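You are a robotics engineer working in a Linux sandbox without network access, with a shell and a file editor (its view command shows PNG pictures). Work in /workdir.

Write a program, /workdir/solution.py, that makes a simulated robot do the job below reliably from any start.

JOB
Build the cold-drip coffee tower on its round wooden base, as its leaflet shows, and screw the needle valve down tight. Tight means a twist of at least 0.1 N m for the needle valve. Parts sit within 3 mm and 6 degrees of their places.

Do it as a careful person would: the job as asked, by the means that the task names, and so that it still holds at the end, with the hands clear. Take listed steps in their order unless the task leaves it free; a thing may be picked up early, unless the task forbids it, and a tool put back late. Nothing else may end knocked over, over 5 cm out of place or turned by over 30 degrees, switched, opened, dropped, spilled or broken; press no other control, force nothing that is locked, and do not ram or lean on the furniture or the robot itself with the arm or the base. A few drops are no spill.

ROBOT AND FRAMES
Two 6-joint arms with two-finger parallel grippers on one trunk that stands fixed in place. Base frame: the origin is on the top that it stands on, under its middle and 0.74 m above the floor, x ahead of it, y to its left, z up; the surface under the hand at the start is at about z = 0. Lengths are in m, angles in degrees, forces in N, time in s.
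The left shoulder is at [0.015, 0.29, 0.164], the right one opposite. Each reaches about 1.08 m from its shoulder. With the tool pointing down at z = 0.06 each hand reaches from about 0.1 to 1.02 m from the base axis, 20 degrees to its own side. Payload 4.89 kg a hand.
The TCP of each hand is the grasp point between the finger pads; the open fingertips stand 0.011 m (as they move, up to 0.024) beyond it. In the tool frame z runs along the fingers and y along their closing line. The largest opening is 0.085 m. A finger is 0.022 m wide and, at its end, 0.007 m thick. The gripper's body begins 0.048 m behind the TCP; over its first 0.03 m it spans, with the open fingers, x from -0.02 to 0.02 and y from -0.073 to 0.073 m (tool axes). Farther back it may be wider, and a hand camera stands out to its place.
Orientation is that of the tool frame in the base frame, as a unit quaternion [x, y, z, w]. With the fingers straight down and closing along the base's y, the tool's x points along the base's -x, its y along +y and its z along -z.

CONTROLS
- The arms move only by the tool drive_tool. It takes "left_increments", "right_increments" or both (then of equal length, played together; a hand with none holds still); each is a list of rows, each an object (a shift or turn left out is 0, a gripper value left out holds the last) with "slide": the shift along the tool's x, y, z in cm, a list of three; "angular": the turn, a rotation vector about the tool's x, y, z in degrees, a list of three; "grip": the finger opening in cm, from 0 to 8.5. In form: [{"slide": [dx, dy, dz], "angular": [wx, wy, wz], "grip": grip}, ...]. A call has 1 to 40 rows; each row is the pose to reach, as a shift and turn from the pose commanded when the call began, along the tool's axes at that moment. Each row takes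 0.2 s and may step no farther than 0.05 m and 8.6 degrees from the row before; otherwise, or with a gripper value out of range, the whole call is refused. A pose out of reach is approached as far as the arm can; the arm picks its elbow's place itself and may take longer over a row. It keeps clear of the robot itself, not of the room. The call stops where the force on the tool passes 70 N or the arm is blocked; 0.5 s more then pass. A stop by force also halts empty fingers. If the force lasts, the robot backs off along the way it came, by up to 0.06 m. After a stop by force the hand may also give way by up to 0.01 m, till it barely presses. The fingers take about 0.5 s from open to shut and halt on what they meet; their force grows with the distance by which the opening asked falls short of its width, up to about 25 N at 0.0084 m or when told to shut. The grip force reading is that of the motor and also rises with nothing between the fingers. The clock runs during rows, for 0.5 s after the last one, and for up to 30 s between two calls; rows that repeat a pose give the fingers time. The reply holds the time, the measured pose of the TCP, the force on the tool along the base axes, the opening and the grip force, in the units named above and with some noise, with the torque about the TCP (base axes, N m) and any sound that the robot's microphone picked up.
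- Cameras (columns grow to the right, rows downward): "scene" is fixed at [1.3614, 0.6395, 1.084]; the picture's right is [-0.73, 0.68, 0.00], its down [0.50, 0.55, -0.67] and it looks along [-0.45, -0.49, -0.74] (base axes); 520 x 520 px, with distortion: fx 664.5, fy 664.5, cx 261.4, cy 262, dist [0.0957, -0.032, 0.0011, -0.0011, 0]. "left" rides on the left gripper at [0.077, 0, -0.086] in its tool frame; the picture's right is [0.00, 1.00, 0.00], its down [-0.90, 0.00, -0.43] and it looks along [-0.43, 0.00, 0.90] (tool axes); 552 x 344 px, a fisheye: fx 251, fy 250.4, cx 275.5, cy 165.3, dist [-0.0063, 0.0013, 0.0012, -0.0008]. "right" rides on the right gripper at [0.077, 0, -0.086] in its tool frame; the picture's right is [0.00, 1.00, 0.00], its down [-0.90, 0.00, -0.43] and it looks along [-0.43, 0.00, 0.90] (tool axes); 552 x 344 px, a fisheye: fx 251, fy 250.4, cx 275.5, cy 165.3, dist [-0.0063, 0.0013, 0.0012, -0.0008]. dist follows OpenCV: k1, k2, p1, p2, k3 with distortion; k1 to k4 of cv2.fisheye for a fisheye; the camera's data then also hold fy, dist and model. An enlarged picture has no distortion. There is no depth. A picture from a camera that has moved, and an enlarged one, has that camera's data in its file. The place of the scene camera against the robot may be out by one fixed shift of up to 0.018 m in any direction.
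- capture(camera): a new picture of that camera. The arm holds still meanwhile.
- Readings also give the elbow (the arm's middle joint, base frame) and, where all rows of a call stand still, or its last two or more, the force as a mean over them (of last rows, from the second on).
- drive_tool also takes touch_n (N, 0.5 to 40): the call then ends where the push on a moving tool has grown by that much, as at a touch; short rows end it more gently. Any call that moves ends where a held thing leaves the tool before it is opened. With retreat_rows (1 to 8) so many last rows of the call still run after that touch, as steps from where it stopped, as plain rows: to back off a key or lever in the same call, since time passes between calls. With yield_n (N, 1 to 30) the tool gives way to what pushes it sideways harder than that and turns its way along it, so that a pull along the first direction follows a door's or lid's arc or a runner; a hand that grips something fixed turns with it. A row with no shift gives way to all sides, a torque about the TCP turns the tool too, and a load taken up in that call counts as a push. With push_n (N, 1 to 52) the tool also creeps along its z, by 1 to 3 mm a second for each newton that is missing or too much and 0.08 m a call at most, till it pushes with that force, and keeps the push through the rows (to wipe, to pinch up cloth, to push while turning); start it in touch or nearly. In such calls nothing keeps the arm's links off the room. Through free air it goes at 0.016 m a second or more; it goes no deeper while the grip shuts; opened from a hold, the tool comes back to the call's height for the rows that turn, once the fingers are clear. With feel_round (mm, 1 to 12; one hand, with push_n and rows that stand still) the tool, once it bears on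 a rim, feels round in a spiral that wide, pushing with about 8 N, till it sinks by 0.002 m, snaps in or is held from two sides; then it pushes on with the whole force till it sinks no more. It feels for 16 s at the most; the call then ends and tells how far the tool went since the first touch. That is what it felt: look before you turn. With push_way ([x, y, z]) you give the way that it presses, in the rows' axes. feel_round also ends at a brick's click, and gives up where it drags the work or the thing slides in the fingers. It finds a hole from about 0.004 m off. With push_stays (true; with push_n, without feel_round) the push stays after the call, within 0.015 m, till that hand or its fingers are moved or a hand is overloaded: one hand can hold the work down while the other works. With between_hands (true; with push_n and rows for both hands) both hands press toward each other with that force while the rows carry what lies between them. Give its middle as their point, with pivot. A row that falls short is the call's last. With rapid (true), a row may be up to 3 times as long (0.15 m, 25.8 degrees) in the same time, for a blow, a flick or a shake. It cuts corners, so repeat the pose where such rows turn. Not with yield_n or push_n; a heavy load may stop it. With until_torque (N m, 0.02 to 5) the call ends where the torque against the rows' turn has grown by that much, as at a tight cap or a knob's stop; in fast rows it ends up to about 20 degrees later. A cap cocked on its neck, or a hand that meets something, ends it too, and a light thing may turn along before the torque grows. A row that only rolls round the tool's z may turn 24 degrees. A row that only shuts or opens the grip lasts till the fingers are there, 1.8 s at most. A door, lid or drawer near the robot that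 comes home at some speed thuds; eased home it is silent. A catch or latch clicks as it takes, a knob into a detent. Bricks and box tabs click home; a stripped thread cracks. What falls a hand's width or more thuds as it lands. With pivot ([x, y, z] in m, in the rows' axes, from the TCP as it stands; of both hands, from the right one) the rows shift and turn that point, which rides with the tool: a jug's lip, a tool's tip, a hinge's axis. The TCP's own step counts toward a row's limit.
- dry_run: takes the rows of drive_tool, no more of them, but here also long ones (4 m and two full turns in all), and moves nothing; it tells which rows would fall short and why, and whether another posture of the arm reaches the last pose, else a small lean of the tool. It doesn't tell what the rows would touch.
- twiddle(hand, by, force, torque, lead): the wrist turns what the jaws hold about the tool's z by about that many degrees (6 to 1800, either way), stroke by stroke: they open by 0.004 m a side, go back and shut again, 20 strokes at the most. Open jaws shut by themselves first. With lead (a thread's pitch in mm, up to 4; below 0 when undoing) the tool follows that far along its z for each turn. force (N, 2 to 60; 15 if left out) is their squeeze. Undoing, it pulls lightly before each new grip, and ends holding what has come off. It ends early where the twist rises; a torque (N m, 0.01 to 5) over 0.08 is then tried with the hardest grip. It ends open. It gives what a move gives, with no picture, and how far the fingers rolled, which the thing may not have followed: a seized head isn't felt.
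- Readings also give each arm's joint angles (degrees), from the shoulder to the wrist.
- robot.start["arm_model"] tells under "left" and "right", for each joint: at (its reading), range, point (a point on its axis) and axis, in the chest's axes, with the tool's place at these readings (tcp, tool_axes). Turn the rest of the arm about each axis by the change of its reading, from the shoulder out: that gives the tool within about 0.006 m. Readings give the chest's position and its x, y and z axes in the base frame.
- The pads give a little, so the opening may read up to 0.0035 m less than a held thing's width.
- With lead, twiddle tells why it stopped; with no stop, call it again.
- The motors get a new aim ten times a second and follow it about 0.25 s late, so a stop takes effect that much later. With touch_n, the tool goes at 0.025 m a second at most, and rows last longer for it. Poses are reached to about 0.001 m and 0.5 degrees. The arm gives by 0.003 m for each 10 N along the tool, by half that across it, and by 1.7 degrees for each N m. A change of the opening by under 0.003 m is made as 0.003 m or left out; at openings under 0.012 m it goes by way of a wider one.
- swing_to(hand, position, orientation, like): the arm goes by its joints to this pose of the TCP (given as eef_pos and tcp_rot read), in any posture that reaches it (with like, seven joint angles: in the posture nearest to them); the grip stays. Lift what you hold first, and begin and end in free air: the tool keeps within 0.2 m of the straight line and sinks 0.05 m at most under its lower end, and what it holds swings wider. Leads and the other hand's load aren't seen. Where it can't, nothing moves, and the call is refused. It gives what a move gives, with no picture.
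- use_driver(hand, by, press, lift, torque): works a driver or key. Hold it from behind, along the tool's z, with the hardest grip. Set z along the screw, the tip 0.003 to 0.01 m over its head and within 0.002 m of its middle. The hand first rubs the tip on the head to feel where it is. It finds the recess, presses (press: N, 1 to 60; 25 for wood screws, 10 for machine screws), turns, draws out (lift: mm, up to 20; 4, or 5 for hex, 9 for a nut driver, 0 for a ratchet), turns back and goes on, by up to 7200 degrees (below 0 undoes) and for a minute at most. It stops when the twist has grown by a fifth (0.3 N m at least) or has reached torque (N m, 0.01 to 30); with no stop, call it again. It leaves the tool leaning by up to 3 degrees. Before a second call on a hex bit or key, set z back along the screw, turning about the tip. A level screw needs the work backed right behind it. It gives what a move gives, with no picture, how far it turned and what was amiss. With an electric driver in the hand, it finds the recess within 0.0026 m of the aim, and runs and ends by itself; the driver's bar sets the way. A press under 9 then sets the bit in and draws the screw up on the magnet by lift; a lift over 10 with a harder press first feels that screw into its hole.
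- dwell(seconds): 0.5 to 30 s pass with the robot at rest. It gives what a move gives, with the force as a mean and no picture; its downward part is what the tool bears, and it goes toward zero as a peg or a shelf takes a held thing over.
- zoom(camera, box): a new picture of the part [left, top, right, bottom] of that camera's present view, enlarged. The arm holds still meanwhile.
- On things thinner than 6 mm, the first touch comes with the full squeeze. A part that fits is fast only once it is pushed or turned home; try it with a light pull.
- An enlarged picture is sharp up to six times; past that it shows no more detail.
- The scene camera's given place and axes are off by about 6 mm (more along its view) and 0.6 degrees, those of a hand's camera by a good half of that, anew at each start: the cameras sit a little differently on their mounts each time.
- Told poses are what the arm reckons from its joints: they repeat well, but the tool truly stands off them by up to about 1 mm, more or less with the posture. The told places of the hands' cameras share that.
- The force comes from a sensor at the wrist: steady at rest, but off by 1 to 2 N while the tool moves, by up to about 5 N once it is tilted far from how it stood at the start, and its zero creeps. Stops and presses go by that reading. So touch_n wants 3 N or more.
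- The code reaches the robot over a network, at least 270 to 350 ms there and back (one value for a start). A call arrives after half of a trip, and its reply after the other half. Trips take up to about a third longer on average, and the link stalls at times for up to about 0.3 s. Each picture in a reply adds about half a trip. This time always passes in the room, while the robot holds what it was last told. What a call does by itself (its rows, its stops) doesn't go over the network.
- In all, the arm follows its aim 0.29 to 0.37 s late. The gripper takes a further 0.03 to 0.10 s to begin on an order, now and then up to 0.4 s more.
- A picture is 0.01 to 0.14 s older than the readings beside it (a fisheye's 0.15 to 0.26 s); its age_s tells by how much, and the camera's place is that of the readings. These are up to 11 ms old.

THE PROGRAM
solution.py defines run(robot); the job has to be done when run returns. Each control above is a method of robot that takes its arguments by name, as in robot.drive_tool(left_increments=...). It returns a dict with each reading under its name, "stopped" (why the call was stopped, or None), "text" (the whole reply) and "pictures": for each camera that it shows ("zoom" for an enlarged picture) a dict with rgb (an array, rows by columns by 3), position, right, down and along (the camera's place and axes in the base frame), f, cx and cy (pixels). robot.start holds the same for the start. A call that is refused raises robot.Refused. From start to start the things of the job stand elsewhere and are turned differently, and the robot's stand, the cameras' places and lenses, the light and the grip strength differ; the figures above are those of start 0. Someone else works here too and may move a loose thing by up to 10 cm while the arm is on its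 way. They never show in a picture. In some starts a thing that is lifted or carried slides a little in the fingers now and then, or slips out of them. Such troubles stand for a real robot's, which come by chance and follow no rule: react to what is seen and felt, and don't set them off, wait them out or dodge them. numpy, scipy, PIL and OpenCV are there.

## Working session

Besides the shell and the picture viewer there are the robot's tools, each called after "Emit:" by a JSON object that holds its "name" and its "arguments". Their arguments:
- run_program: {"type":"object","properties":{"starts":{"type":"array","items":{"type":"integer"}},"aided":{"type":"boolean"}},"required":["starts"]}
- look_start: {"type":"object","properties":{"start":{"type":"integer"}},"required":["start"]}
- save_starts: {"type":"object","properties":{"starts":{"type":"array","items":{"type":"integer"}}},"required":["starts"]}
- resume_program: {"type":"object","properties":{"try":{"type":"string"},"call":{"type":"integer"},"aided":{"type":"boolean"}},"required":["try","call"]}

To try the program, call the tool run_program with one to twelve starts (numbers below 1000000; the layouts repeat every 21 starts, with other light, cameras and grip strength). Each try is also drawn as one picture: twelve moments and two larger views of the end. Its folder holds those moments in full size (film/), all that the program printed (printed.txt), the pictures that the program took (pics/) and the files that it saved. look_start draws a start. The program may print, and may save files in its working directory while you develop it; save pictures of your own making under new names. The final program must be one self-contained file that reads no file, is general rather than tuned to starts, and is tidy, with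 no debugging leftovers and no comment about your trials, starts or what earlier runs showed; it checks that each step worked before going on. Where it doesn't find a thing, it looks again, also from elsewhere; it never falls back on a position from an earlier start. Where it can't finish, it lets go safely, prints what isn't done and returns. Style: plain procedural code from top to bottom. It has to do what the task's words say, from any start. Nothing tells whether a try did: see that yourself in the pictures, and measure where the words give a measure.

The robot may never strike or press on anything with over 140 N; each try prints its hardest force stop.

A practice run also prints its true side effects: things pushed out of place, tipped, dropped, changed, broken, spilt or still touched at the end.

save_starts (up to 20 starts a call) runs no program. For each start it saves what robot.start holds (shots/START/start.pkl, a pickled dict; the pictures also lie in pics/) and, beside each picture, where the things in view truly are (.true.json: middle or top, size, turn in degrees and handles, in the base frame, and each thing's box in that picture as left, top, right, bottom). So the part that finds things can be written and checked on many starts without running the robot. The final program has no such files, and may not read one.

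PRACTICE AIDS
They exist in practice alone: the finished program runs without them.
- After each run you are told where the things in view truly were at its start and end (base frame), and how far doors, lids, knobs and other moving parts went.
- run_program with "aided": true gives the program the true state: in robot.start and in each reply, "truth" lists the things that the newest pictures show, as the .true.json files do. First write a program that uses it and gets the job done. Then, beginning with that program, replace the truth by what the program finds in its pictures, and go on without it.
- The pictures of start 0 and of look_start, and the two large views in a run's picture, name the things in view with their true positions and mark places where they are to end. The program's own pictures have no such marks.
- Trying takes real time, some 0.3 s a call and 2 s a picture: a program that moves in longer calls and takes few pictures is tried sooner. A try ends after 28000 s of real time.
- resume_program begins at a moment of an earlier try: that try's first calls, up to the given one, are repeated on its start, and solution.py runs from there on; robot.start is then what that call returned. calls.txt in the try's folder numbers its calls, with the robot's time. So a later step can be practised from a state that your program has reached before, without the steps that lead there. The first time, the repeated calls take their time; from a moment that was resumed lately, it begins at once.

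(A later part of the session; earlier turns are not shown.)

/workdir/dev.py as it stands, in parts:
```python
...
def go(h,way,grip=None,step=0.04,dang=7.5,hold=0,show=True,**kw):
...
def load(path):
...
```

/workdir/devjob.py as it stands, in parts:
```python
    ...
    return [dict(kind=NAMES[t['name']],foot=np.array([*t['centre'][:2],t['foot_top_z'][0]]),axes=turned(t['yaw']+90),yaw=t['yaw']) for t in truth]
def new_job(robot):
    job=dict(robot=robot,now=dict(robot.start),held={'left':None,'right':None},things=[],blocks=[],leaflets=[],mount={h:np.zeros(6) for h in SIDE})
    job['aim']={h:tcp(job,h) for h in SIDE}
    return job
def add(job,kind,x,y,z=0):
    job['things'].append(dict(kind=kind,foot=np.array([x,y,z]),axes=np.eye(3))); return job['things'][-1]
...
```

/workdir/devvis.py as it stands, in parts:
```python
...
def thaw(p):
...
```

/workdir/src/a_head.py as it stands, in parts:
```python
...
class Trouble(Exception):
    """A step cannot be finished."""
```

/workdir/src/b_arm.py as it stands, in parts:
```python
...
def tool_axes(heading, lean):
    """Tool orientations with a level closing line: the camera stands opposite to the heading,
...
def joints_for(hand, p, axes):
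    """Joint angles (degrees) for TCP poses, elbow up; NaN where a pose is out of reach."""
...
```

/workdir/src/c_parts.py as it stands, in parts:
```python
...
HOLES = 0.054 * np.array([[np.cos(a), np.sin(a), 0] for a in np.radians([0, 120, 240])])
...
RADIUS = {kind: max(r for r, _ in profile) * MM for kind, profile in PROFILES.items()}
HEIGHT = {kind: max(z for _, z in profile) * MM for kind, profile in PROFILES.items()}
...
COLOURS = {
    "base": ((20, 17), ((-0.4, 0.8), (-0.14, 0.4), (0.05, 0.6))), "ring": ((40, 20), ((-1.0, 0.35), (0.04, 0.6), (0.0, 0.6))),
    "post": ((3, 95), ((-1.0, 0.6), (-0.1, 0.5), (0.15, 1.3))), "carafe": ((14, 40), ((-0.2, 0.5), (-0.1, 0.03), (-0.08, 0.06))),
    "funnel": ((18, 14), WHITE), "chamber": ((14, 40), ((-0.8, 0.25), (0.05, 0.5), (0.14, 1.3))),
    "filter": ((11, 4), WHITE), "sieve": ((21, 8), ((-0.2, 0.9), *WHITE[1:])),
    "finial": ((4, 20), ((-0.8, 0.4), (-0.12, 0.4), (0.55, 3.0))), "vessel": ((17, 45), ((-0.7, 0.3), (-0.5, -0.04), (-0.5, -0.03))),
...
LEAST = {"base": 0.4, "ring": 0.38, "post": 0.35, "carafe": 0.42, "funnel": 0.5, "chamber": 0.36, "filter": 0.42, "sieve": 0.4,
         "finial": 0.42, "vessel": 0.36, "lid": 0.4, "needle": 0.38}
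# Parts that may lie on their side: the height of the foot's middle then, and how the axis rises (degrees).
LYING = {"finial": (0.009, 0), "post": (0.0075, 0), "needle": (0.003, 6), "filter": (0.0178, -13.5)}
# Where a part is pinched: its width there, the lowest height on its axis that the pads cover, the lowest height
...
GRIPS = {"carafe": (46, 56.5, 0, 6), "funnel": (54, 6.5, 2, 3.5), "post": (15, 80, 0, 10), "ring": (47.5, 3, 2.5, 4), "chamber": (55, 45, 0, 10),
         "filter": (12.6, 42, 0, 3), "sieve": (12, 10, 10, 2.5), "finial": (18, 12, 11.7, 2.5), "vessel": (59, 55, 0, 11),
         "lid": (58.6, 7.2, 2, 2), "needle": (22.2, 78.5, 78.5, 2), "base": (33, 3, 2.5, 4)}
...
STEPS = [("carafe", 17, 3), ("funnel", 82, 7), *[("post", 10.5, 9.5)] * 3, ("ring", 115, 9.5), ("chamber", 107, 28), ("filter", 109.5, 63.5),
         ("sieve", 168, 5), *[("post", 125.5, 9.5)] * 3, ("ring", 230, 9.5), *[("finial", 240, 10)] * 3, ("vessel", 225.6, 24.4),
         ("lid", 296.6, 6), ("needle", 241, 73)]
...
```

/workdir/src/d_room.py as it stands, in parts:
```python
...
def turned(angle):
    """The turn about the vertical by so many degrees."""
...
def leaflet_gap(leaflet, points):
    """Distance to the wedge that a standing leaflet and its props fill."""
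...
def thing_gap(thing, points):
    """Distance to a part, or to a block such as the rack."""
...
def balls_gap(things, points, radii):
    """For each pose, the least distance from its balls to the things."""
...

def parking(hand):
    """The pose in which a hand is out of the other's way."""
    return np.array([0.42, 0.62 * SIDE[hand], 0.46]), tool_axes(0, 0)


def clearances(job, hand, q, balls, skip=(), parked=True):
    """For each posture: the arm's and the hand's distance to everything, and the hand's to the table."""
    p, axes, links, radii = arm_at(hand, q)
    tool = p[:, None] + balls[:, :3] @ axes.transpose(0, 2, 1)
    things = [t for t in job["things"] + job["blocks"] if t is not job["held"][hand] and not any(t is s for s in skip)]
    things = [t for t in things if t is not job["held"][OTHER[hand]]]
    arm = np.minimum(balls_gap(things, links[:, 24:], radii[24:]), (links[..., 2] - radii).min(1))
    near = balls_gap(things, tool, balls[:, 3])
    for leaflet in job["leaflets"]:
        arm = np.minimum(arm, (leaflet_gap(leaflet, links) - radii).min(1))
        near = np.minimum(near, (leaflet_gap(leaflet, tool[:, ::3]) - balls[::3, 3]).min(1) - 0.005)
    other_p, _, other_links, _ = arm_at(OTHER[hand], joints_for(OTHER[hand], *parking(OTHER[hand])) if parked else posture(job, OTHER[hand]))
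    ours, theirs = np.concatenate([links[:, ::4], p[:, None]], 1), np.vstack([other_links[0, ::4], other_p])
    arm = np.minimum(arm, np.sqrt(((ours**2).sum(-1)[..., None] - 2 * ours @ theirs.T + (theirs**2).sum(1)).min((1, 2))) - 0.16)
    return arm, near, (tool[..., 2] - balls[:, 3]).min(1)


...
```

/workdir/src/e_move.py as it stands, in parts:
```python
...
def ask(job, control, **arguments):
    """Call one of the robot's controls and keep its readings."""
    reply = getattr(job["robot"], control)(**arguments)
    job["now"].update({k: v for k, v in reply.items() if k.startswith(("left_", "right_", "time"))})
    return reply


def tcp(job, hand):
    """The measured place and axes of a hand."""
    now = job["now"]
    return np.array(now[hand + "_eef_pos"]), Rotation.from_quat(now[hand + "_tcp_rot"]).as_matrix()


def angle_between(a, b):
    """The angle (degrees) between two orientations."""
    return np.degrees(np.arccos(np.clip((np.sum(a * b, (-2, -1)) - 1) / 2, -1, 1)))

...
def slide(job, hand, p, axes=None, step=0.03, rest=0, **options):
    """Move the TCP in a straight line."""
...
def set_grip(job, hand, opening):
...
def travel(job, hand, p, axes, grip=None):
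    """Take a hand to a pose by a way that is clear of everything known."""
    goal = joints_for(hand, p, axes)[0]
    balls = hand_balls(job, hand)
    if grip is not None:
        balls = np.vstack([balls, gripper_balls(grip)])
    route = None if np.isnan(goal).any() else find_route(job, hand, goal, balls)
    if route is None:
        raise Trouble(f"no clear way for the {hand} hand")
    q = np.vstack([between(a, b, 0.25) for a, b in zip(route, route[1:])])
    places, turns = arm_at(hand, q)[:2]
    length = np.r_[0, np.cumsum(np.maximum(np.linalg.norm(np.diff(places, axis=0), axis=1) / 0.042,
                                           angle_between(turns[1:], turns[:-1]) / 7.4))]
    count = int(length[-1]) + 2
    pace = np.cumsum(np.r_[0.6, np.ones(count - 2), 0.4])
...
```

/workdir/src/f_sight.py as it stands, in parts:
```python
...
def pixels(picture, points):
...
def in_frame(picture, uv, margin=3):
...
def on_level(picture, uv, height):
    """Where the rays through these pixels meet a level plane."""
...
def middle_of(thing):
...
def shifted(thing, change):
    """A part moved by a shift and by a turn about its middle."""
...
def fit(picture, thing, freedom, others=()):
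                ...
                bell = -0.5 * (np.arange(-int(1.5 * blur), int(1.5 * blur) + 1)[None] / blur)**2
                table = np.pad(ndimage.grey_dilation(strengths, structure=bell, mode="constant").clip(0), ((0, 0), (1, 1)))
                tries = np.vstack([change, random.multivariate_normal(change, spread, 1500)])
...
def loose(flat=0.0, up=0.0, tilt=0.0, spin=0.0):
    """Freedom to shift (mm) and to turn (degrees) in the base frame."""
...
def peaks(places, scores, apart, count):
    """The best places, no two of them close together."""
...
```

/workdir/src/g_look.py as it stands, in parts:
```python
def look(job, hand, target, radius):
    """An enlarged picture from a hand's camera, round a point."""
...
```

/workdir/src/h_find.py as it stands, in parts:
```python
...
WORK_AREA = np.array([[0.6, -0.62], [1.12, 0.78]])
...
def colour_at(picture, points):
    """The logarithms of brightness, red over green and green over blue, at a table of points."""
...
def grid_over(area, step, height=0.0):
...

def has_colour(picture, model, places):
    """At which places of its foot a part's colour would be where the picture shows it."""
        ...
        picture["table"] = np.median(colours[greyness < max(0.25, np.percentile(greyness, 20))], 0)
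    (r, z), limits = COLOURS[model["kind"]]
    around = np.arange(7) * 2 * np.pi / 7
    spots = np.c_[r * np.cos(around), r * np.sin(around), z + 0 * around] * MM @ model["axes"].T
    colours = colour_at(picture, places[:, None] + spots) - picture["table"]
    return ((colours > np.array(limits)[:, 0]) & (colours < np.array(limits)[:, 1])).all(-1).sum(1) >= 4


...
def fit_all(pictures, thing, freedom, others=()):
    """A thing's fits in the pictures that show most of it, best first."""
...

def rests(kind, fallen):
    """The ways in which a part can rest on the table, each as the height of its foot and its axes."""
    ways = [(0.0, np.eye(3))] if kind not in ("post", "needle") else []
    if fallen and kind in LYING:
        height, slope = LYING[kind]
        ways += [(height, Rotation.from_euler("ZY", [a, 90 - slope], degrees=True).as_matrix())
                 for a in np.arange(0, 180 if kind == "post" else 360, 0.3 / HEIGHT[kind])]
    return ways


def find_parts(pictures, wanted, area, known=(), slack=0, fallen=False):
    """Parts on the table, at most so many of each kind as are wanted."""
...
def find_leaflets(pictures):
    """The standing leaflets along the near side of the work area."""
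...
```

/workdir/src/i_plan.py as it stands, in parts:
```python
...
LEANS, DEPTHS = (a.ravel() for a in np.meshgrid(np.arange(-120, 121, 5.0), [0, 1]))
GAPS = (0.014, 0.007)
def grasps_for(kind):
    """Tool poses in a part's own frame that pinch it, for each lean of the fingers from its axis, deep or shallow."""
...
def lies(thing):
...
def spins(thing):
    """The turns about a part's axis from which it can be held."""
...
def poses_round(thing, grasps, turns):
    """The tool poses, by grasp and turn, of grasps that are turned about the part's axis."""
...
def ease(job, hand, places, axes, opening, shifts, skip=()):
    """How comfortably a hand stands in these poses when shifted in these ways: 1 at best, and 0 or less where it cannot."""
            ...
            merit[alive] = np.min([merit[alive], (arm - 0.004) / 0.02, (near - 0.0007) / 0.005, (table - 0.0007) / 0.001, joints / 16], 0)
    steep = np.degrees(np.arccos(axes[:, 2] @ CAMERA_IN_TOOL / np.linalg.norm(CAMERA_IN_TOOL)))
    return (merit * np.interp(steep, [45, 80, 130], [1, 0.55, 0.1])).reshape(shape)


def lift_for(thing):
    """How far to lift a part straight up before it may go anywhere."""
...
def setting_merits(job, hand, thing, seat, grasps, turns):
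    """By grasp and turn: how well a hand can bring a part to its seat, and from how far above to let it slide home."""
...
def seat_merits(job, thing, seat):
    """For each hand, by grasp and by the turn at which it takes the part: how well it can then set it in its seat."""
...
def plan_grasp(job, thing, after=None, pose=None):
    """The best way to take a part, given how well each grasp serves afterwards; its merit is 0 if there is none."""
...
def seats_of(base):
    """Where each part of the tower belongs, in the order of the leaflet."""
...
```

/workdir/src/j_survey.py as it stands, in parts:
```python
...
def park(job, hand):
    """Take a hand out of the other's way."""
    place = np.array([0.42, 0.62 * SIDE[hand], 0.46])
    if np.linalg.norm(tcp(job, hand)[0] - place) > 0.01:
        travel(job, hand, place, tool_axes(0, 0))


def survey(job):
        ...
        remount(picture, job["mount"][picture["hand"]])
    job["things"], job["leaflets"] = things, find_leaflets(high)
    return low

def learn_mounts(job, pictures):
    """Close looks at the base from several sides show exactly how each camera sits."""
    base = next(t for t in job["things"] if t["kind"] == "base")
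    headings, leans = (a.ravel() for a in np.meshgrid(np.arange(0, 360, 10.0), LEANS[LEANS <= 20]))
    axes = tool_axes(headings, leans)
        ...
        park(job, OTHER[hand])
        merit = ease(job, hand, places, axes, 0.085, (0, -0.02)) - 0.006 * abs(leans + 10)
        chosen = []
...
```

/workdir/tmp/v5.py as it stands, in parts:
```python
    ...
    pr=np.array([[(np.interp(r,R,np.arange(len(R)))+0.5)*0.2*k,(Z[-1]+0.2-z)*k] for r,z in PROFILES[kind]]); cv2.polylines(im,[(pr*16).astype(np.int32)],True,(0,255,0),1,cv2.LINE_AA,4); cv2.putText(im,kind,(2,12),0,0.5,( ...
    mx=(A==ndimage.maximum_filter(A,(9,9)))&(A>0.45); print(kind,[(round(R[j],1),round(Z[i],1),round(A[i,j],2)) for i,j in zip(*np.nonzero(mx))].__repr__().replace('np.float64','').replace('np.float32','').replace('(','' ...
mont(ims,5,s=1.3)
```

View /workdir/tmp/m.png

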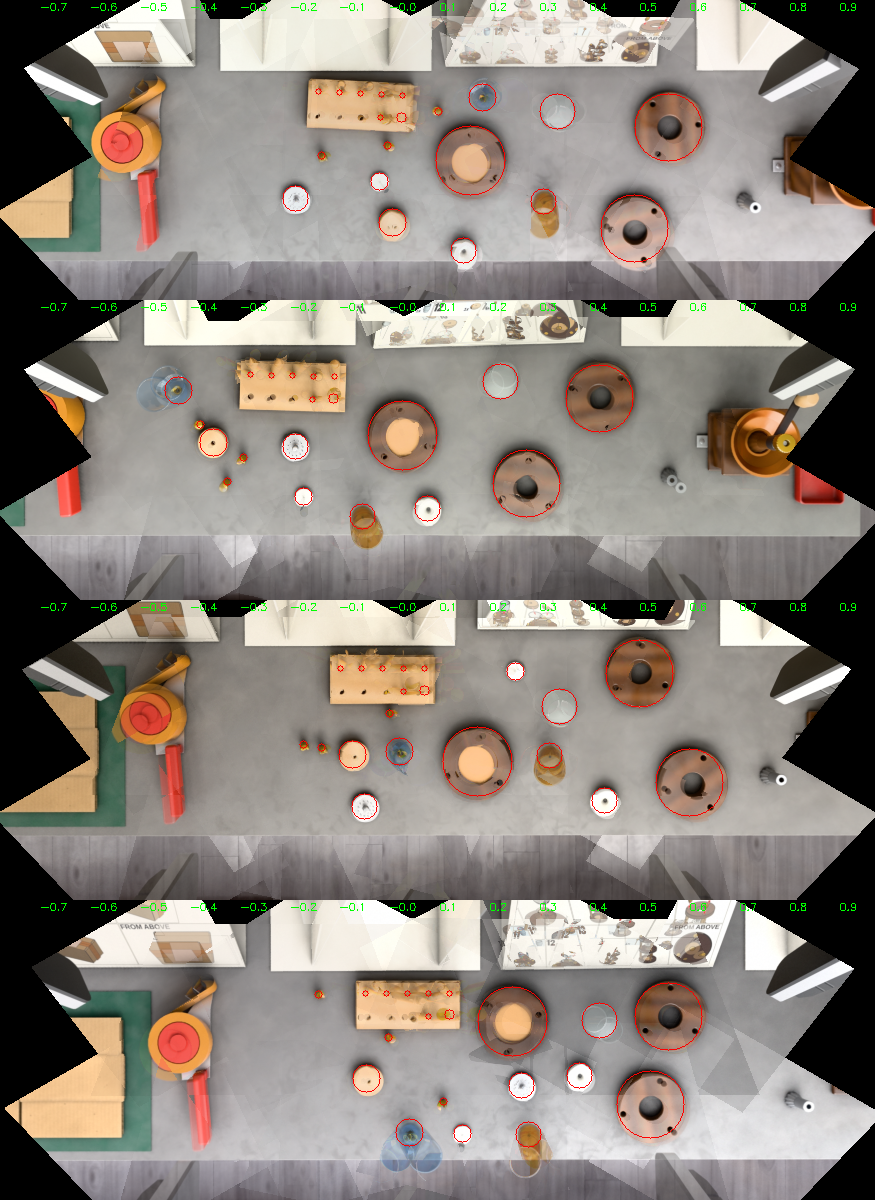

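```bash
cd /workdir; cat > src/k_act.py <<'E'

# ---------------------------------------------------------------- watching the parts

def note(*words):
    pass


def others_than(job, thing):
    return [t for t in job["things"] + job["blocks"] if t is not thing and not t.get("lost")]


def move_to(thing, pose):
    thing["foot"], thing["axes"] = pose["foot"].copy(), pose["axes"]


def inspect(job, hand, thing, freedom, target=None, wider=()):
    """A close look at a thing, and its fit; wider searches are taken only where they agree clearly better."""
    kind, others = thing["kind"], others_than(job, thing)
    picture = look(job, hand, middle_of(thing) if target is None else target, max(RADIUS[kind], 0.4 * HEIGHT[kind]) + 0.022)
    starts = [shifted(thing, np.radians([0, 0, 0, 0, 0, spin])) for spin in (range(-8, 9, 2) if "holes" in thing else [0])]
    seen = max((fit(picture, start, freedom, others) for start in starts), key=lambda f: f["agree"])
    for factor in wider:
        rough = fit(picture, thing, freedom * factor, others)
        if rough["agree"] > seen["agree"] + 0.03:
            seen = max(seen, fit(picture, rough, freedom, others), key=lambda f: f["agree"])
    return {**seen, "there": seen["agree"] > 0.9 * LEAST[kind] and seen["in_view"] > 0.2, "picture": picture}


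def view_from_above(job, target, taken):
    """A wide picture round a point of the table, from another side than those already taken; None if there is no way."""
    headings, leans, aways = (a.ravel() for a in np.meshgrid(np.arange(0, 360, 15.0), np.arange(-50, 31, 10.0), [0.27, 0.35, 0.45]))
    axes = tool_axes(headings, leans)
    sights = axes @ [-0.2, 0, 0.98]
    places = target - aways[:, None] * sights - axes @ CAMERA_IN_TOOL
    worth = -sights[:, 2] - aways
    for picture in taken:
        worth = worth * np.minimum(np.linalg.norm(target - aways[:, None] * sights - picture["eye"], axis=1) / 0.2, 1)
    merits = np.array([ease(job, hand, places, axes, 0.085, [0 * UP, -0.04 * UP]) * worth.clip(0) for hand in SIDE])
    side, best = np.unravel_index(merits.argmax(), merits.shape)
    hand = list(SIDE)[side]
    try:
        park(job, OTHER[hand])
        travel(job, hand, places[best], axes[best], grip=0.085 if job["held"][hand] is None else None)
    except Trouble:
        return None
    return look(job, hand, target, 0.15)


def find_again(job, thing):
    """Look for a part that is not where it was: first close by, then all over the table."""
    thing["lost"] = True
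    kind, last, known = thing["kind"], middle_of(thing) * [1, 1, 0], [t for t in others_than(job, thing) if "kind" in t and not is_held(job, t)]
    low, high = sorted(fence["foot"][1] - np.sign(fence["foot"][1]) * fence["block"][1] / 2 for fence in job["fences"])
    all_over = [np.array([x, y, 0]) for y in np.arange(low + 0.1, high, 0.19) for x in (0.74, 0.94)]
    pictures = []
    for targets, area in (([last] * 2, last[:2] + [[-0.13], [0.13]]), ([last] * 2, last[:2] + [[-0.16], [0.16]]), (all_over, WORK_AREA), (all_over, WORK_AREA)):
        for target in targets:
            picture = view_from_above(job, target, [p for p in pictures if p["target"] is target])
            pictures += [{**picture, "target": target}] if picture else []
        found = [f for f in fit_all(pictures, thing, loose(2), known)[:1] if f["agree"] > 1.1 * LEAST[kind]]
        found = found or find_parts(pictures, {kind: 1}, area, known, fallen=True)
        note("search", kind, len(pictures), found[0]["foot"] * 1000 if found else None, found[0]["axes"][:, 2] if found else None)
        if found:
            move_to(thing, found[0])
            thing["lost"] = False
            return
    raise Trouble(f"the {kind} cannot be found")


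def sight(job, hand, thing):
    """Take a close look at a resting part and correct its place; tells whether it was about there, or had to be looked for."""
    freedom = loose(2, 1, 1.0 * (thing["kind"] == "needle"), 3 * lies(thing) + 1.5 * ("holes" in thing))
    seen = inspect(job, hand, thing, freedom, wider=[2.5])
    note("look", thing, seen)
    if not seen["there"]:
        find_again(job, thing)
        return False
    seen["foot"][2] = thing["foot"][2]
    moved = np.linalg.norm(seen["foot"] - thing["foot"])
    move_to(thing, seen)
    return moved < 0.006


def check_hold(job, hand):
    """See how the part sits in the fingers; tells whether it sits about as it did."""
    thing, (p, axes) = job["held"][hand], tcp(job, hand)
    freedom = np.zeros((5, 6))
    freedom[:3, :3], freedom[3:, 3:] = axes.T * np.array([[1.5], [1.0], [1.5]]) * MM, axes.T[:2] * np.radians([[0.5], [2]])
    if "holes" in thing:
        freedom = np.vstack([freedom, loose(spin=1.5)])
    seen = inspect(job, hand, thing, freedom, wider=[2.5, 5])
    note("hold", thing, seen)
    if not seen["there"]:
        return True
    slid = np.linalg.norm(seen["foot"] - thing["foot"]) > 0.005 or angle_between(seen["axes"], thing["axes"]) > 6
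    move_to(thing, seen)
    thing["in_hand"] = axes.T @ (seen["foot"] - p), axes.T @ seen["axes"]
    return not slid


def measure_seat(job, hand, seat):
    """Look at what a part is to stand on, and correct its seat by that."""
    for support in seat["on"]:
        target = support["foot"] + HEIGHT[support["kind"]] * UP * (0.9 if support["kind"] == "post" else 0.7)
        seen = inspect(job, hand, support, loose(2, 1, 0, 1.5 * ("holes" in support)), target)
        note("seat", support, seen)
        if seen["there"]:
            move_to(support, {**seen, "foot": support["foot"] + (seen["foot"] - support["foot"]) * [0.7, 0.7, 0]})
        elif len(job["built"]) == 1 and seen["in_view"] > 0.2:
            support["lost"] = True
            raise Trouble("the base is not where it was")
    if len(seat["on"]) == 3:
        feet = np.array([post["foot"] for post in seat["on"]])
        spokes = (feet - feet.mean(0)) @ [1, 1j, 0]
        seat["foot"][:2], seat["axes"] = feet.mean(0)[:2], turned(np.angle((spokes**3).sum(), deg=True) / 3)
    elif seat["on"]:
        support = seat["on"][0]
        holes = support["foot"] + (HOLES if seat["kind"] in ("post", "finial") else np.zeros((1, 3))) @ support["axes"].T
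        seat["foot"][:2] = holes[np.linalg.norm((holes - seat["foot"])[:, :2], axis=1).argmin(), :2]


# ---------------------------------------------------------------- taking and setting down

NUDGES = np.array([[0, 0, 0], [0, 0, 0], [1.5, 0, 0], [-1.5, 0, 0], [0, 1.5, 0], [0, -1.5, 0]]) * MM


def grasp_of(thing):
    """The tool's pose in the frame of the part that it holds."""
    place, axes = thing["in_hand"]
    return -axes.T @ place, axes.T


def pose_on(thing, grasp, turn):
    places, axes = poses_round(thing, grasp, turn)
    return places[0, 0], axes[0, 0]


def as_seat(kind, pose):
    """A resting pose as a seat to set a part down in."""
    return {"kind": kind, "foot": pose["foot"].copy(), "axes": pose["axes"], "depth": 0.02, "on": []}


def take(job, thing, plan):
    """Pinch a part as planned and lift it."""
    hand, kind, lift = plan["hand"], thing["kind"], lift_for(thing) * UP
    note("plan", "take", kind, {**plan, "lean": LEANS[plan["number"]], "shallow": DEPTHS[plan["number"]]})
    park(job, OTHER[hand])
    p, axes = pose_on(thing, plan["grasp"], plan["turn"])
    travel(job, hand, p + lift, axes, grip=plan["opening"])
    if not sight(job, hand, thing):
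        raise Trouble(f"the {kind} has moved")
    p, axes = pose_on(thing, plan["grasp"], plan["turn"])
    slide(job, hand, p + 0.85 * lift, axes)
    if slide(job, hand, p, step=0.005, touch_n=5)["stopped"] and tcp(job, hand)[0][2] > p[2] + 0.002:
        slide(job, hand, p + lift)
        raise Trouble(f"the fingers met something over the {kind}")
    set_grip(job, hand, 0)
    if abs(job["now"][hand + "_grip_width"] - GRIPS[kind][0] * MM) > 0.004:
        set_grip(job, hand, plan["opening"])
        slide(job, hand, p + lift, step=0.012)
        raise Trouble(f"the fingers have missed the {kind}")
    p, axes = tcp(job, hand)
    thing["in_hand"] = axes.T @ (thing["foot"] - p) * [1, kind == "ring", 1], axes.T @ thing["axes"]
    if not (lies(thing) and kind == "needle"):
        thing["home"] = as_seat(kind, thing)
    job["held"][hand] = thing
    slide(job, hand, job["aim"][hand][0] + lift, step=0.012)


def over_seat(job, hand, seat):
    """The tool pose, nearest in turn to the present one, that has the held part in its seat."""
    (places,), (axes,) = poses_round(seat, grasp_of(job["held"][hand]), np.arange(0, 360, 120 if "holes" in seat else 0.25))
    nearest = angle_between(axes, job["aim"][hand][1]).argmin()
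    return places[nearest], axes[nearest]


def hover(job, hand, thing, grasp, seat, rise=0.0, grip=None):
    """Take a hand over a seat in the best turn for its grasp; tells how far over the seat it is to let go."""
    turns = np.arange(0, 360, 120) if "holes" in seat else spins(seat)
    (merits,), (shorts,) = setting_merits(job, hand, thing, seat, grasp, turns)
    (places,), (axes,) = poses_round(seat, grasp, turns)
    best = (merits * (1 - 0.0003 * angle_between(axes, job["aim"][hand][1]))).argmax()
    if merits[best] <= 0:
        raise Trouble(f"the {hand} hand cannot bring the {seat['kind']} to its place")
    park(job, OTHER[hand])
    travel(job, hand, places[best] + (seat["depth"] + 0.014 + rise) * UP, axes[best], grip)
    return shorts[best]


def bring_home(job, hand, seat):
    """Lower a held part into its seat till it is home."""
    thing, depth = job["held"][hand], seat["depth"]
    for nudge in NUDGES:
        short = hover(job, hand, thing, grasp_of(thing), seat)
        if not check_hold(job, hand):
            continue
        measure_seat(job, hand, seat)
        p, axes = over_seat(job, hand, seat)
        slide(job, hand, p + nudge + (depth + 0.008) * UP, axes)
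        slide(job, hand, p + nudge + (depth + 0.003) * UP, rest=1)
        for _ in range(3):
            slide(job, hand, p + nudge + (short or -0.003) * UP, step=0.0015, touch_n=4)
            left = tcp(job, hand)[0][2] - p[2] - short
            if left < 0.002:
                break
        note("short", (tcp(job, hand)[0] - p) * 1000, short)
        if left < 0.003:
            return
        slide(job, hand, p + nudge + (depth + 0.014) * UP, step=0.008)
    raise Trouble(f"the {seat['kind']} does not go home")


def let_go(job, hand, seat):
    """Open the fingers, draw the hand off, and see that the part stays in its seat."""
    thing, job["held"][hand] = job["held"][hand], None
    top = job["aim"][hand][0] + (seat["foot"][2] - thing["foot"][2] + max(seat["depth"] + 0.014, 0.03)) * UP
    set_grip(job, hand, job["now"][hand + "_grip_width"] + 0.007)
    move_to(thing, {**seat, "axes": thing["axes"] if lies(seat) else turned(np.degrees(np.arctan2(*thing["axes"][1::-1, 0])))})
    slide(job, hand, top, step=0.012)
    seen = inspect(job, hand, thing, loose(1.5, 1.5, 2, 1.5 * ("holes" in thing)), wider=[3])
    note("done", thing, seen)
    off = seen["foot"] - seat["foot"]
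    if not seen["there"]:
        thing["lost"] = True
    elif np.linalg.norm(off) > 0.006 or seen["axes"][:, 2] @ seat["axes"][:, 2] < np.cos(np.radians(6)):
        move_to(thing, seen)
    else:
        return
    raise Trouble(f"the {seat['kind']} has not stayed in its place")


def set_down(job, hand, seat):
    bring_home(job, hand, seat)
    let_go(job, hand, seat)
E
cat > src/l_stage.py <<'E'

# ---------------------------------------------------------------- bringing parts within reach

GOOD = 0.3
WAYS = np.array([turned(angle)[:, 0] for angle in range(0, 360, 15)])
# How the needle's tip pulls a part: the tip's height, the height at which it touches, how far behind the part's axis
# it stands there, and the longest pull (mm); then how far it may slant (degrees).
HOOKS = {"lid": (12.5, 15, 0, 80, 24), "funnel": (8.5, 11, 0, 80, 36), "vessel": (19, 19, -13, 80, 0), "chamber": (6, 6, -13, 80, 0),
         "ring": (6, 19, -15, 80, 36), "sieve": (11.5, 21, 13, 30, 36), "filter": (1.5, 4, 25, 30, 36), "finial": (6, 17, 17, 20, 24),
         "carafe": (3, 10, 43, 40, 12), "base": (13, 19, 0, 40, 12)}


def loose_parts(job, kind=None):
    return [t for t in job["things"] if kind in (None, t["kind"]) and not any(t is b for b in job["built"])]


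def imagine(job, number):
    """The room as it will be when a step's turn has come, and that step's seat."""
    seats, done = seats_of(job["built"][0]), len(job["built"]) - 1
    left = loose_parts(job)
    for seat in seats[done:number]:
        if seat["kind"] != seats[number]["kind"]:
            del left[[t["kind"] for t in left].index(seat["kind"])]
    return {**job, "things": job["built"] + seats[done:number] + left}, seats[number]


def step_of(job, thing):
    """The step that a loose part is likely to serve."""
    steps = [number for number, step in enumerate(STEPS) if step[0] == thing["kind"] and number >= len(job["built"]) - 1]
    return steps[[t is thing for t in loose_parts(job, thing["kind"])].index(True)]


def spread(thing):
    """The radius that a resting part takes up on the table."""
    return max(RADIUS[thing["kind"]], lies(thing) * HEIGHT[thing["kind"]] / 2)


def room_at(job, thing, places):
    """The gap that a part would have to all else with its middle over these places of the table."""
    gaps = [leaflet_gap(leaflet, places + 0.01 * UP) for leaflet in job["leaflets"]]
    for other in others_than(job, thing) + job["fences"]:
        if not is_held(job, other):
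            gaps.append(thing_gap(other, places + 0.01 * UP) if "block" in other else
                        np.linalg.norm((places - middle_of(other))[..., :2], axis=-1) - spread(other))
    return np.min(gaps, 0) - spread(thing)


def resting_seats(job, thing, away_from=None):
    """Free poses on the table for a part, those that are near and roomy first."""
    kind, places = thing["kind"], grid_over([[0.66, -0.6], [0.93, 0.76]], 0.01).reshape(-1, 3)
    room = room_at(job, thing, places)
    if away_from is not None:
        room = np.minimum(room, np.linalg.norm((places - away_from["foot"])[:, :2], axis=1) - 0.13)
    scores = np.where(room > 0.015, 0.3 + 6 * np.minimum(room, 0.06) - abs(places[:, 0] - 0.77), 0)
    ways = [(0.0, np.eye(3))] * (kind not in ("post", "needle"))
    if lies(thing):
        ways += [(LYING[kind][0], lying_axes(kind, heading)) for heading in (180, 120, 240)]
    return [as_seat(kind, {"foot": places[k] + [0, 0, height] - axes[:, 2] * [1, 1, 0] * HEIGHT[kind] / 2, "axes": axes})
            for k in peaks(places, scores, 0.05, 24) for height, axes in ways]


def relocate(job, thing, number, away_from=None):
    """Put a part down where it can be taken for its step; tells whether there was a way to do so."""
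    if plan_grasp(job, thing)["merit"] <= 0:
        return False
    world, seat = imagine(job, number)
    direct = seat_merits(world, thing, seat)
    by_standing = {hand: np.maximum(direct[hand], GOOD * (abs(LEANS[:, None]) <= 45)) for hand in SIDE}
    best = {"merit": 0.0}
    for rest in resting_seats(job, thing, away_from):
        later = plan_grasp(world, thing, by_standing if lies(rest) and thing["kind"] not in ("post", "needle") else direct, rest)["merit"]
        if later > best["merit"]:
            plan = plan_grasp(job, thing, seat_merits(job, thing, rest))
            if min(later, 10 * plan["merit"]) > best["merit"]:
                best = {"merit": min(later, 10 * plan["merit"]), "plan": plan, "rest": rest}
            if best["merit"] > 0.85 * min(max(m.max() for m in direct.values()), 0.75):
                break
    if best["merit"] <= 0:
        return False
    note("plan", "relocate", thing["kind"], best["merit"], best["rest"]["foot"] * 1000, best["rest"]["axes"][:, 2])
    take(job, thing, best["plan"])
    set_down(job, best["plan"]["hand"], best["rest"])
    return True


def slide_field(job, thing):
    """Places round a part, and how far it would have to slide from each to where it can be taken with ease."""
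    grid = middle_of(thing) * [1, 1, 0] + grid_over([[-0.2, -0.2], [0.105, 0.205]], 0.01)
    free = (room_at(job, thing, grid) > min(0.004, room_at(job, thing, grid[20, 20]) - 0.001)) & (grid[..., 0] < grid[20, 20, 0] + 0.015)
    few = np.flatnonzero((LEANS % 15 == 0) & (LEANS >= -45 - 60 * lies(thing)) & (LEANS <= 105 * lies(thing)) & (DEPTHS == 0))
    places, axes = poses_round(thing, [g[few] for g in grasps_for(thing["kind"])], spins(thing)[::1 if lies(thing) else 2])
    places = places + (grid[free] - grid[20, 20])[:, None, None]
    axes, good = np.broadcast_to(axes, places.shape + (3,)), np.zeros(free.shape, bool)
    for hand in SIDE:
        good[free] |= ease(job, hand, places, axes, GRIPS[thing["kind"]][0] * MM + max(GAPS), [0 * UP], [thing]).max((1, 2)) > 0.5
    field = np.where(ndimage.binary_erosion(good), 0.0, 9.0)
    for _ in range(30):
        field = np.where(free, ndimage.grey_erosion(field, structure=-0.01 * np.hypot(*np.mgrid[-2:3, -2:3]), mode="constant", cval=9), 9)
    return grid, field


def useful_pulls(job, thing, grid, field):
    """The straight pulls (way, length, worth) that bring a part nearer to where it can be taken, best first."""
    start, pulls = middle_of(thing) * [1, 1, 0], []
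    lengths = np.arange(0, 0.0201 if lies(thing) else HOOKS[thing["kind"]][3] * MM + 1e-4, 0.005)
    for way in WAYS:
        path = start + lengths[:, None] * way
        cells = ((path - grid[0, 0])[:, :2] / 0.01).T
        known = ndimage.map_coordinates(np.float64(field < 1), cells, order=1)
        left = ndimage.map_coordinates(field * (field < 1), cells, order=1) / np.maximum(known, 1e-9) + 9 * (known < 0.01)
        room = room_at(job, thing, path)
        gain = np.where(np.minimum.accumulate(room) > min(0.003, room[0] - 0.0005), left[0] - left, 0)
        best = (gain - 0.3 * lengths).argmax()
        if left[0] < 1 and best > 0:
            pulls.append((way, lengths[best], gain[best] - 0.3 * lengths[best]))
    return sorted(pulls, key=lambda pull: -pull[2])[:8]


def hook_poses(thing, way, headings, slants):
    """Poses of the needle that hook a part to pull it this way, and how far over them it is clear of the part."""
    kind, point = thing["kind"], middle_of(thing) * [1, 1, 0]
    if lies(thing):
        along = abs(way @ thing["axes"][:, 2])
        tip, touch, behind = 0.002, 0.009, along * HEIGHT[kind] / 2 + np.sqrt(1 - along**2) * RADIUS[kind] + 0.007
    else:
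        tip, touch, behind = np.array(HOOKS[kind][:3]) * MM
    if kind == "base":
        point = point + max(HOLES @ thing["axes"].T, key=lambda hole: hole @ way)
    axes = Rotation.from_euler("ZY", np.c_[headings, -slants], degrees=True).as_matrix()
    feet = point - behind * way + touch * UP - axes[:, :, 2] * (touch - tip) / axes[:, 2, 2:]
    return feet, axes, (2 * RADIUS[kind] if lies(thing) else HEIGHT[kind]) + 0.012 - tip


def hook_merits(job, hand, thing, way, length, grasps):
    """By grasp of the needle: how well a hand can pull a part so, and the needle's best heading and slant for it."""
    most, needle = 12 if lies(thing) else HOOKS[thing["kind"]][4], loose_parts(job, "needle")[0]
    headings, slants = (a.ravel() for a in np.meshgrid(np.arange(0, 360, 10.0), np.arange(-most, most + 1, 12.0)))
    feet, axes, rise = hook_poses(thing, way, headings, slants)
    shaft = feet[:, None] + axes[:, None, :, 2] * np.linspace(0.003, 0.08, 20)[:, None]
    others = [t for t in others_than(job, thing) if t is not needle]
    clear = np.min([balls_gap(others, shaft + share * length * way, 0.005) for share in (0, 0.5, 1)], 0) > 0
    if lies(thing) or HOOKS[thing["kind"]][2]:
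        clear &= np.min([thing_gap(thing, shaft + share * rise * UP).min(1) for share in np.linspace(0, 1, 9)], 0) > 0.004
    places = feet + np.einsum("nij,gj->gni", axes, np.reshape(grasps[0], (-1, 3)))
    shifts = [0 * UP, length * way, rise * UP, max(length, 0.03) * way + rise * UP]
    merits = ease(job, hand, places, axes @ np.reshape(grasps[1], (-1, 1, 3, 3)), 0.022, shifts, [needle]) * clear * (1 - 0.005 * abs(slants))
    return merits.max(1), headings[merits.argmax(1)], slants[merits.argmax(1)]


def take_needle(job, thing, pulls):
    """Take the needle in the grasp that serves these pulls best; gives the hand, or None if none serves."""
    needle, grasps = loose_parts(job, "needle")[0], grasps_for("needle")
    useful = np.flatnonzero((abs(LEANS) <= 50) & (DEPTHS == 0))
    after = {hand: np.zeros((len(LEANS), 1)) for hand in SIDE}
    for hand in SIDE:
        for way, length, worth in pulls:
            merits = hook_merits(job, hand, thing, way, length, [g[useful] for g in grasps])[0]
            after[hand][useful, 0] = np.maximum(after[hand][useful, 0], merits * worth / pulls[0][2])
    plan = plan_grasp(job, needle, after)
    if plan["merit"] <= 0:
        return None
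    take(job, needle, plan)
    return plan["hand"]


def pull(job, hand, thing, pulls):
    """Make the best of these pulls with the held needle; tells whether any was within reach."""
    needle = job["held"][hand]
    options = [(hook_merits(job, hand, thing, way, length, grasp_of(needle)), way, length, worth) for way, length, worth in pulls]
    (merit, heading, slant), way, length, _ = max(options, key=lambda o: min(o[0][0][0], 0.6) * o[3])
    note("plan", "pull", thing["kind"], hand, merit, heading, slant, way[:2] * length * 1000)
    if merit[0] <= 0:
        return False

    def tool_pose():
        (foot,), (axes,), rise = hook_poses(thing, way, heading, slant)
        return foot + axes @ grasp_of(needle)[0], axes @ grasp_of(needle)[1], rise * UP

    p, axes, rise = tool_pose()
    travel(job, hand, p + rise + 0.03 * way, axes)
    if not (check_hold(job, hand) and sight(job, hand, thing)):
        return True
    p, axes, rise = tool_pose()
    slide(job, hand, p + rise, axes, rest=1)
    if not slide(job, hand, p, step=0.004, touch_n=4)["stopped"] or tcp(job, hand)[0][2] < p[2] + 0.002:
        slack = 0.003 if lies(thing) or HOOKS[thing["kind"]][2] else 0.001
        slide(job, hand, job["aim"][hand][0] + (length + slack) * way, step=0.003, touch_n=6)
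        thing["foot"] = thing["foot"] + max((tcp(job, hand)[0] - p) @ way - slack, 0) * way
        slide(job, hand, job["aim"][hand][0] - 0.6 * slack * way)
    slide(job, hand, job["aim"][hand][0] + rise, step=0.006)
    sight(job, hand, thing)
    return True


def drag(job, thing, next_pulls):
    """Slide a part over the table with the needle's tip for as long as there are pulls to make; tells whether it has moved."""
    start, pulls = thing["foot"].copy(), next_pulls()
    hand = take_needle(job, thing, pulls) if pulls else None
    if hand is None:
        return False
    for _ in range(14):
        if not pulls or not pull(job, hand, thing, pulls):
            break
        pulls = next_pulls()
    set_down(job, hand, job["held"][hand]["home"])
    return np.linalg.norm(thing["foot"] - start) > 0.004


def clear_round(job, thing):
    """Move the nearest part that can be taken away from this one; tells whether there was one."""
    near = [(np.linalg.norm(t["foot"] - thing["foot"]) - spread(t), t) for t in loose_parts(job) if t is not thing and t["foot"][2] < 0.002]
    return any(relocate(job, t, step_of(job, t), thing) for distance, t in sorted(near, key=lambda n: n[0]) if distance < 0.11)


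def bring_near(job, thing, number, with_seat):
    """Carry or slide a part till it can be taken when its step has come (and, if asked, be set in its seat)."""
    for _ in range(6):
        world, seat = imagine(job, number)
        after = seat_merits(world, thing, seat) if with_seat else None
        if plan_grasp(world, thing, after)["merit"] >= min(GOOD, 0.6 * max(m.max() for m in after.values()) if after else 1):
            return
        if plan_grasp(job, thing)["merit"] >= 0.12 and relocate(job, thing, number):
            continue
        if thing["kind"] != "needle" and thing["foot"][2] < 0.002 + lies(thing):
            grid, field = slide_field(job, thing)
            if drag(job, thing, lambda: useful_pulls(job, thing, grid, field)):
                continue
        if not (relocate(job, thing, number) or clear_round(job, thing)):
            return


def bring_base_near(job):
    """Where a seat is out of reach, slide the base a little way toward the arms."""
    base, start = job["built"][0], job.setdefault("base was", job["built"][0]["foot"].copy())

    def next_pulls():
        left = 0.044 - np.linalg.norm(base["foot"] - start)
        worlds = [imagine(job, number) for number in (2, 13, 17)]
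        if left < 0.006 or all(max(m.max() for m in seat_merits(world, None, seat).values()) > GOOD for world, seat in worlds):
            return []
        pulls = [(way, min(left, 0.02), -way[0]) for way in WAYS if way[0] < -0.7]
        return sorted((p for p in pulls if room_at(job, base, base["foot"] + p[0] * p[1]) > 0.002), key=lambda p: -p[2])

    drag(job, base, next_pulls)
E
cat > src/n_build.py <<'E'

# ---------------------------------------------------------------- the job

# What each kind of part stands on, unless that is the base, and on how many of them.
SUPPORTS = {"funnel": ("carafe", 1), "post": ("ring", 1), "ring": ("post", 3), "chamber": ("ring", 1), "filter": ("chamber", 1),
            "sieve": ("chamber", 1), "finial": ("ring", 1), "vessel": ("ring", 1), "lid": ("vessel", 1), "needle": ("lid", 1)}


def put_back(job, hand):
    """Set what a hand holds down where it came from, or else on a free spot."""
    thing = job["held"][hand]
    check_hold(job, hand)
    for seat in [thing["home"]] + resting_seats(job, thing):
        if setting_merits(job, hand, thing, seat, grasp_of(thing), spins(seat))[0].max() > 0.02:
            return set_down(job, hand, seat)
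    raise Trouble(f"there is no place to put the {thing['kind']} down")


def persist(job, action, *arguments):
    """Do something; after trouble, empty the hands, find what is lost, and try again in another way."""
    for tries_left in range(7, -1, -1):
        try:
            for hand in SIDE:
                if job["held"][hand] is not None:
                    put_back(job, hand)
            for thing in job["things"]:
                if thing.get("lost"):
                    find_again(job, thing)
            return action(job, *arguments)
        except Trouble as trouble:
            note("TROUBLE", trouble)
            job["shunned"].append(job["goal"])
            if not tries_left:
                raise


def build_step(job, number):
    """Set the part of one step of the leaflet in its seat."""
    seat = seats_of(job["built"][0])[number]
    kind, count = SUPPORTS.get(seat["kind"], ("base", 1))
    seat["on"] = [t for t in job["built"] if t["kind"] == kind][-count:] or job["built"][:1]
    after, parts = seat_merits(job, None, seat), loose_parts(job, seat["kind"])
    plan, thing = max(((plan_grasp(job, t, after), t) for t in parts), key=lambda option: option[0]["merit"])
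    if plan["merit"] < GOOD:
        thing = thing if plan["merit"] > 0 else max(parts, key=lambda t: plan_grasp(job, t)["merit"])
        bring_near(job, thing, number, True)
        plan = plan_grasp(job, thing, seat_merits(job, thing, seat))
    if plan["merit"] <= 0:
        raise Trouble(f"the {seat['kind']} is out of reach")
    hand = plan["hand"]
    if seat["kind"] == "ring":
        hover(job, hand, thing, pose_on({"foot": np.zeros(3), "axes": np.eye(3)}, plan["grasp"], plan["turn"]), seat, 0.01, 0.085)
        measure_seat(job, hand, seat)
    take(job, thing, plan)
    bring_home(job, hand, seat)
    if seat["kind"] == "needle":
        screw_down(job, hand, seat)
    let_go(job, hand, seat)
    job["built"].append(thing)


def stage(job):
    """Before the tower stands in the way, bring near what could not be taken later."""
    for thing in sorted(loose_parts(job), key=lambda t: t["foot"][0]):
        if thing["kind"] not in ("post", "needle"):
            persist(job, bring_near, thing, step_of(job, thing), False)
    persist(job, bring_base_near)


def build(job):
    for number in range(len(job["built"]) - 1, len(STEPS)):
        persist(job, build_step, number)


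def new_job(robot):
    job = {"robot": robot, "now": dict(robot.start), "held": {hand: None for hand in SIDE}, "mount": {hand: np.zeros(6) for hand in SIDE},
           "things": [], "blocks": [], "fences": [], "leaflets": [], "built": [], "shunned": [], "goal": None}
    job["aim"] = {hand: tcp(job, hand) for hand in SIDE}
    return job
E
cat > src/m_screw.py <<'E'

# ---------------------------------------------------------------- the needle valve

def screw_down(job, hand, seat):
    note("plan", "screw")
    raise SystemExit
E
python3 - <<'E'
def sub(p,a,b,n=1):
    s=open(p).read(); assert a in s,(p,a); open(p,'w').write(s.replace(a,b) if n==0 else s.replace(a,b,n))
# room
sub('src/d_room.py','''    things = [t for t in job["things"] + job["blocks"] if t is not job["held"][hand] and not any(t is s for s in skip)]
    things = [t for t in things if t is not job["held"][OTHER[hand]]]
''','''    things = [t for t in job["things"] + job["blocks"] + job["fences"] if not (is_held(job, t) or t.get("lost") or any(t is s for s in skip))]
''')
sub('src/d_room.py','def parking(hand):','''def is_held(job, thing):
    return any(thing is held for held in job["held"].values())


def parking(hand):''')
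# moving
sub('src/e_move.py','''    reply = getattr(job["robot"], control)(**arguments)
    job["now"].update({k: v for k, v in reply.items() if k.startswith(("left_", "right_", "time"))})
    return reply
''','''    try:
        reply = getattr(job["robot"], control)(**arguments)
    except job["robot"].Refused as refusal:
        raise Trouble(f"the robot has refused a call: {refusal}")
    job["now"].update({k: v for k, v in reply.items() if k.startswith(("left_", "right_", "time"))})
    for hand, held in job["held"].items():
        if held is not None:
            p, axes = tcp(job, hand)
            held["foot"], held["axes"] = p + axes @ held["in_hand"][0], axes @ held["in_hand"][1]
            if job["now"][hand + "_grip_width"] < 0.003:
                held["lost"], job["held"][hand], job["aim"][hand] = True, None, (p, axes)
                raise Trouble(f"the {held['kind']} has slipped out of the fingers")
    return reply
''')
sub('src/e_move.py','"""Call one of the robot\'s controls and keep its readings."""','"""Call one of the robot\'s controls, keep its readings, and follow what the hands hold."""')
sub('src/e_move.py','''    goal = joints_for(hand, p, axes)[0]
''','''    goal, job["goal"] = joints_for(hand, p, axes)[0], (hand, p, axes)
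''')
sub('src/i_plan.py','''    steep = np.degrees(''','''    for failed_hand, p, failed_axes in job["shunned"]:
        merit[(failed_hand == hand) & (np.linalg.norm((places - p)[:, :2], axis=1) < 0.04) & (angle_between(axes, failed_axes) < 20)] *= 0.6
    steep = np.degrees(''')
# finding
sub('src/h_find.py','''    ways = [(0.0, np.eye(3))] if kind not in ("post", "needle") else []
    if fallen and kind in LYING:
        height, slope = LYING[kind]
        ways += [(height, Rotation.from_euler("ZY", [a, 90 - slope], degrees=True).as_matrix())
                 for a in np.arange(0, 180 if kind == "post" else 360, 0.3 / HEIGHT[kind])]
''','''    ways = [(0.0, np.eye(3))]
    if fallen and kind in LYING:
        ways += [(LYING[kind][0], lying_axes(kind, a)) for a in np.arange(90, 270 if kind == "post" else 450, 0.3 / HEIGHT[kind])]
''')
sub('src/h_find.py','def rests(kind, fallen):','''def lying_axes(kind, heading):
    """The axes of a part that lies with its top toward the heading."""
    return Rotation.from_euler("ZY", [heading, 90 - LYING[kind][1]], degrees=True).as_matrix()


def rests(kind, fallen):''')
s=open('src/h_find.py').read()
a=s.index('def has_colour'); b=s.index('    (r, z), limits = COLOURS')
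s=s[:a]+'''def table_colour(picture):
    """The colour of the table in a picture."""
    if "table" not in picture:
        ground = on_level(picture, grid_over([[0, 0], picture["rgb"].shape[1::-1]], 12)[..., :2], 0.0).reshape(-1, 3)
        inside = (ground[:, 0] > 0.67) & (ground[:, 0] < 1.02)
        colours = colour_at(picture, ground[inside if inside.sum() > 100 else slice(None), None])[:, 0]
        greyness = abs(colours[:, 1:]).sum(1) + (colours[:, 0] < 4.2)
        picture["table"] = np.median(colours[greyness < max(0.25, np.percentile(greyness, 20))], 0)
    return picture["table"]


def has_colour(picture, model, places):
    """At which places of its foot a part's colour would be where the picture shows it."""
'''+s[b:]
s=s.replace('spots) - picture["table"]','spots) - table_colour(picture)')
s+='''

def find_fences(pictures, things):
    """Blocks over the other things on the table, on either side of the job's parts."""
    grid, fences = grid_over([[0.7, -1.0], [1.0, 1.1]], 0.005), []
    shown = np.array([in_frame(picture, pixels(picture, grid)) for picture in pictures])
    strange = np.array([(abs(colour_at(picture, grid) - table_colour(picture)) > [0.4, 0.12, 0.15]).any(-1) for picture in pictures])
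    taken = grid[0, ((strange & shown).sum(0) >= 0.6 * shown.sum(0)).sum(0) >= 3, 1]
    for side in (-1, 1):
        span = max(side * t["foot"][1] for t in things) + 0.1
        edge = min(side * taken[side * taken > span], default=span)
        fences.append({"foot": np.array([0.9, side * (edge + 0.3), 0]), "axes": np.eye(3), "block": (0.6, 0.6, 0.2)})
    return fences
'''
open('src/h_find.py','w').write(s)
sub('src/c_parts.py','''"filter": (0.0178, -13.5)}''','''"filter": (0.0178, -13.5),
         "vessel": (0.0295, 0), "chamber": (0.0275, 0), "carafe": (0.036, 0)}''')
sub('src/j_survey.py','''    place = np.array([0.42, 0.62 * SIDE[hand], 0.46])
    if np.linalg.norm(tcp(job, hand)[0] - place) > 0.01:
        travel(job, hand, place, tool_axes(0, 0))''','''    if np.linalg.norm(tcp(job, hand)[0] - parking(hand)[0]) > 0.01:
        travel(job, hand, *parking(hand))''')
sub('src/j_survey.py','''    job["things"], job["leaflets"] = things, find_leaflets(high)
''','''    job["things"], job["leaflets"], job["fences"] = things, find_leaflets(high), find_fences(low, things)
    job["built"] = [t for t in things if t["kind"] == "base"]
''')
sub('src/j_survey.py','''base = next(t for t in job["things"] if t["kind"] == "base")''','''base = job["built"][0]''')
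sub('src/j_survey.py','0.085, (0, -0.02))','0.085, [0 * UP, -0.02 * UP])')
sub('src/j_survey.py','np.meshgrid(np.arange(0, 360, 10.0), LEANS[LEANS <= 20])','np.meshgrid(np.arange(0, 360, 10.0), np.arange(-60, 21, 5.0))')
s=open('devjob.py').read(); a=s.index('def new_job'); b=s.index('def add('); open('devjob.py','w').write(s[:a]+s[b:])
E
cat > tmp/o2.py <<'E'
from devvis import *
import glob
for f in sorted(glob.glob('runs/01[89]_start*/low.pkl')+glob.glob('runs/020*/low.pkl')):
    S=[thaw(p) for p in pickle.load(open(f,'rb'))]; job=pickle.load(open(f.replace('low','job0046'),'rb')); r=job['blocks'][0]['foot'][1]
    F=find_fences(S,job['things']); print(f,round(r+0.235,2),[round(x['foot'][1]-0.3*np.sign(x['foot'][1])-r,3) for x in F],[round(g(t['foot'][1] for t in job['things'])-r,2) for g in(min,max)])
E
./py tmp/o2.py | sed 's/np.float64//g'
```

```text
runs/018_start12/low.pkl 0.02 [(-0.372), (0.743)] [(-0.22), (0.62)]
runs/018_start13/low.pkl 0.06 [(-0.397), (0.748)] [(-0.15), (0.54)]
runs/018_start15/low.pkl 0.25 [(-0.382), (0.723)] [(-0.18), (0.52)]
runs/018_start16/low.pkl 0.15 [(-0.385), (0.76)] [(-0.2), (0.58)]
runs/018_start7/low.pkl -0.0 [(-0.35), (0.755)] [(-0.17), (0.57)]
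runs/019_start10/low.pkl 0.2 [(-0.395), (0.755)] [(-0.16), (0.61)]
runs/019_start17/low.pkl -0.0 [(-0.34), (0.755)] [(-0.11), (0.52)]
runs/019_start18/low.pkl 0.15 [(-0.39), (0.755)] [(-0.13), (0.62)]
runs/019_start2/low.pkl -0.0 [(-0.36), (0.76)] [(-0.16), (0.56)]
runs/020_start0/low.pkl -0.0 [(-0.35), (0.76)] [(-0.2), (0.55)]
runs/020_start5/low.pkl -0.0 [(-0.355), (0.755)] [(-0.11), (0.58)]
```

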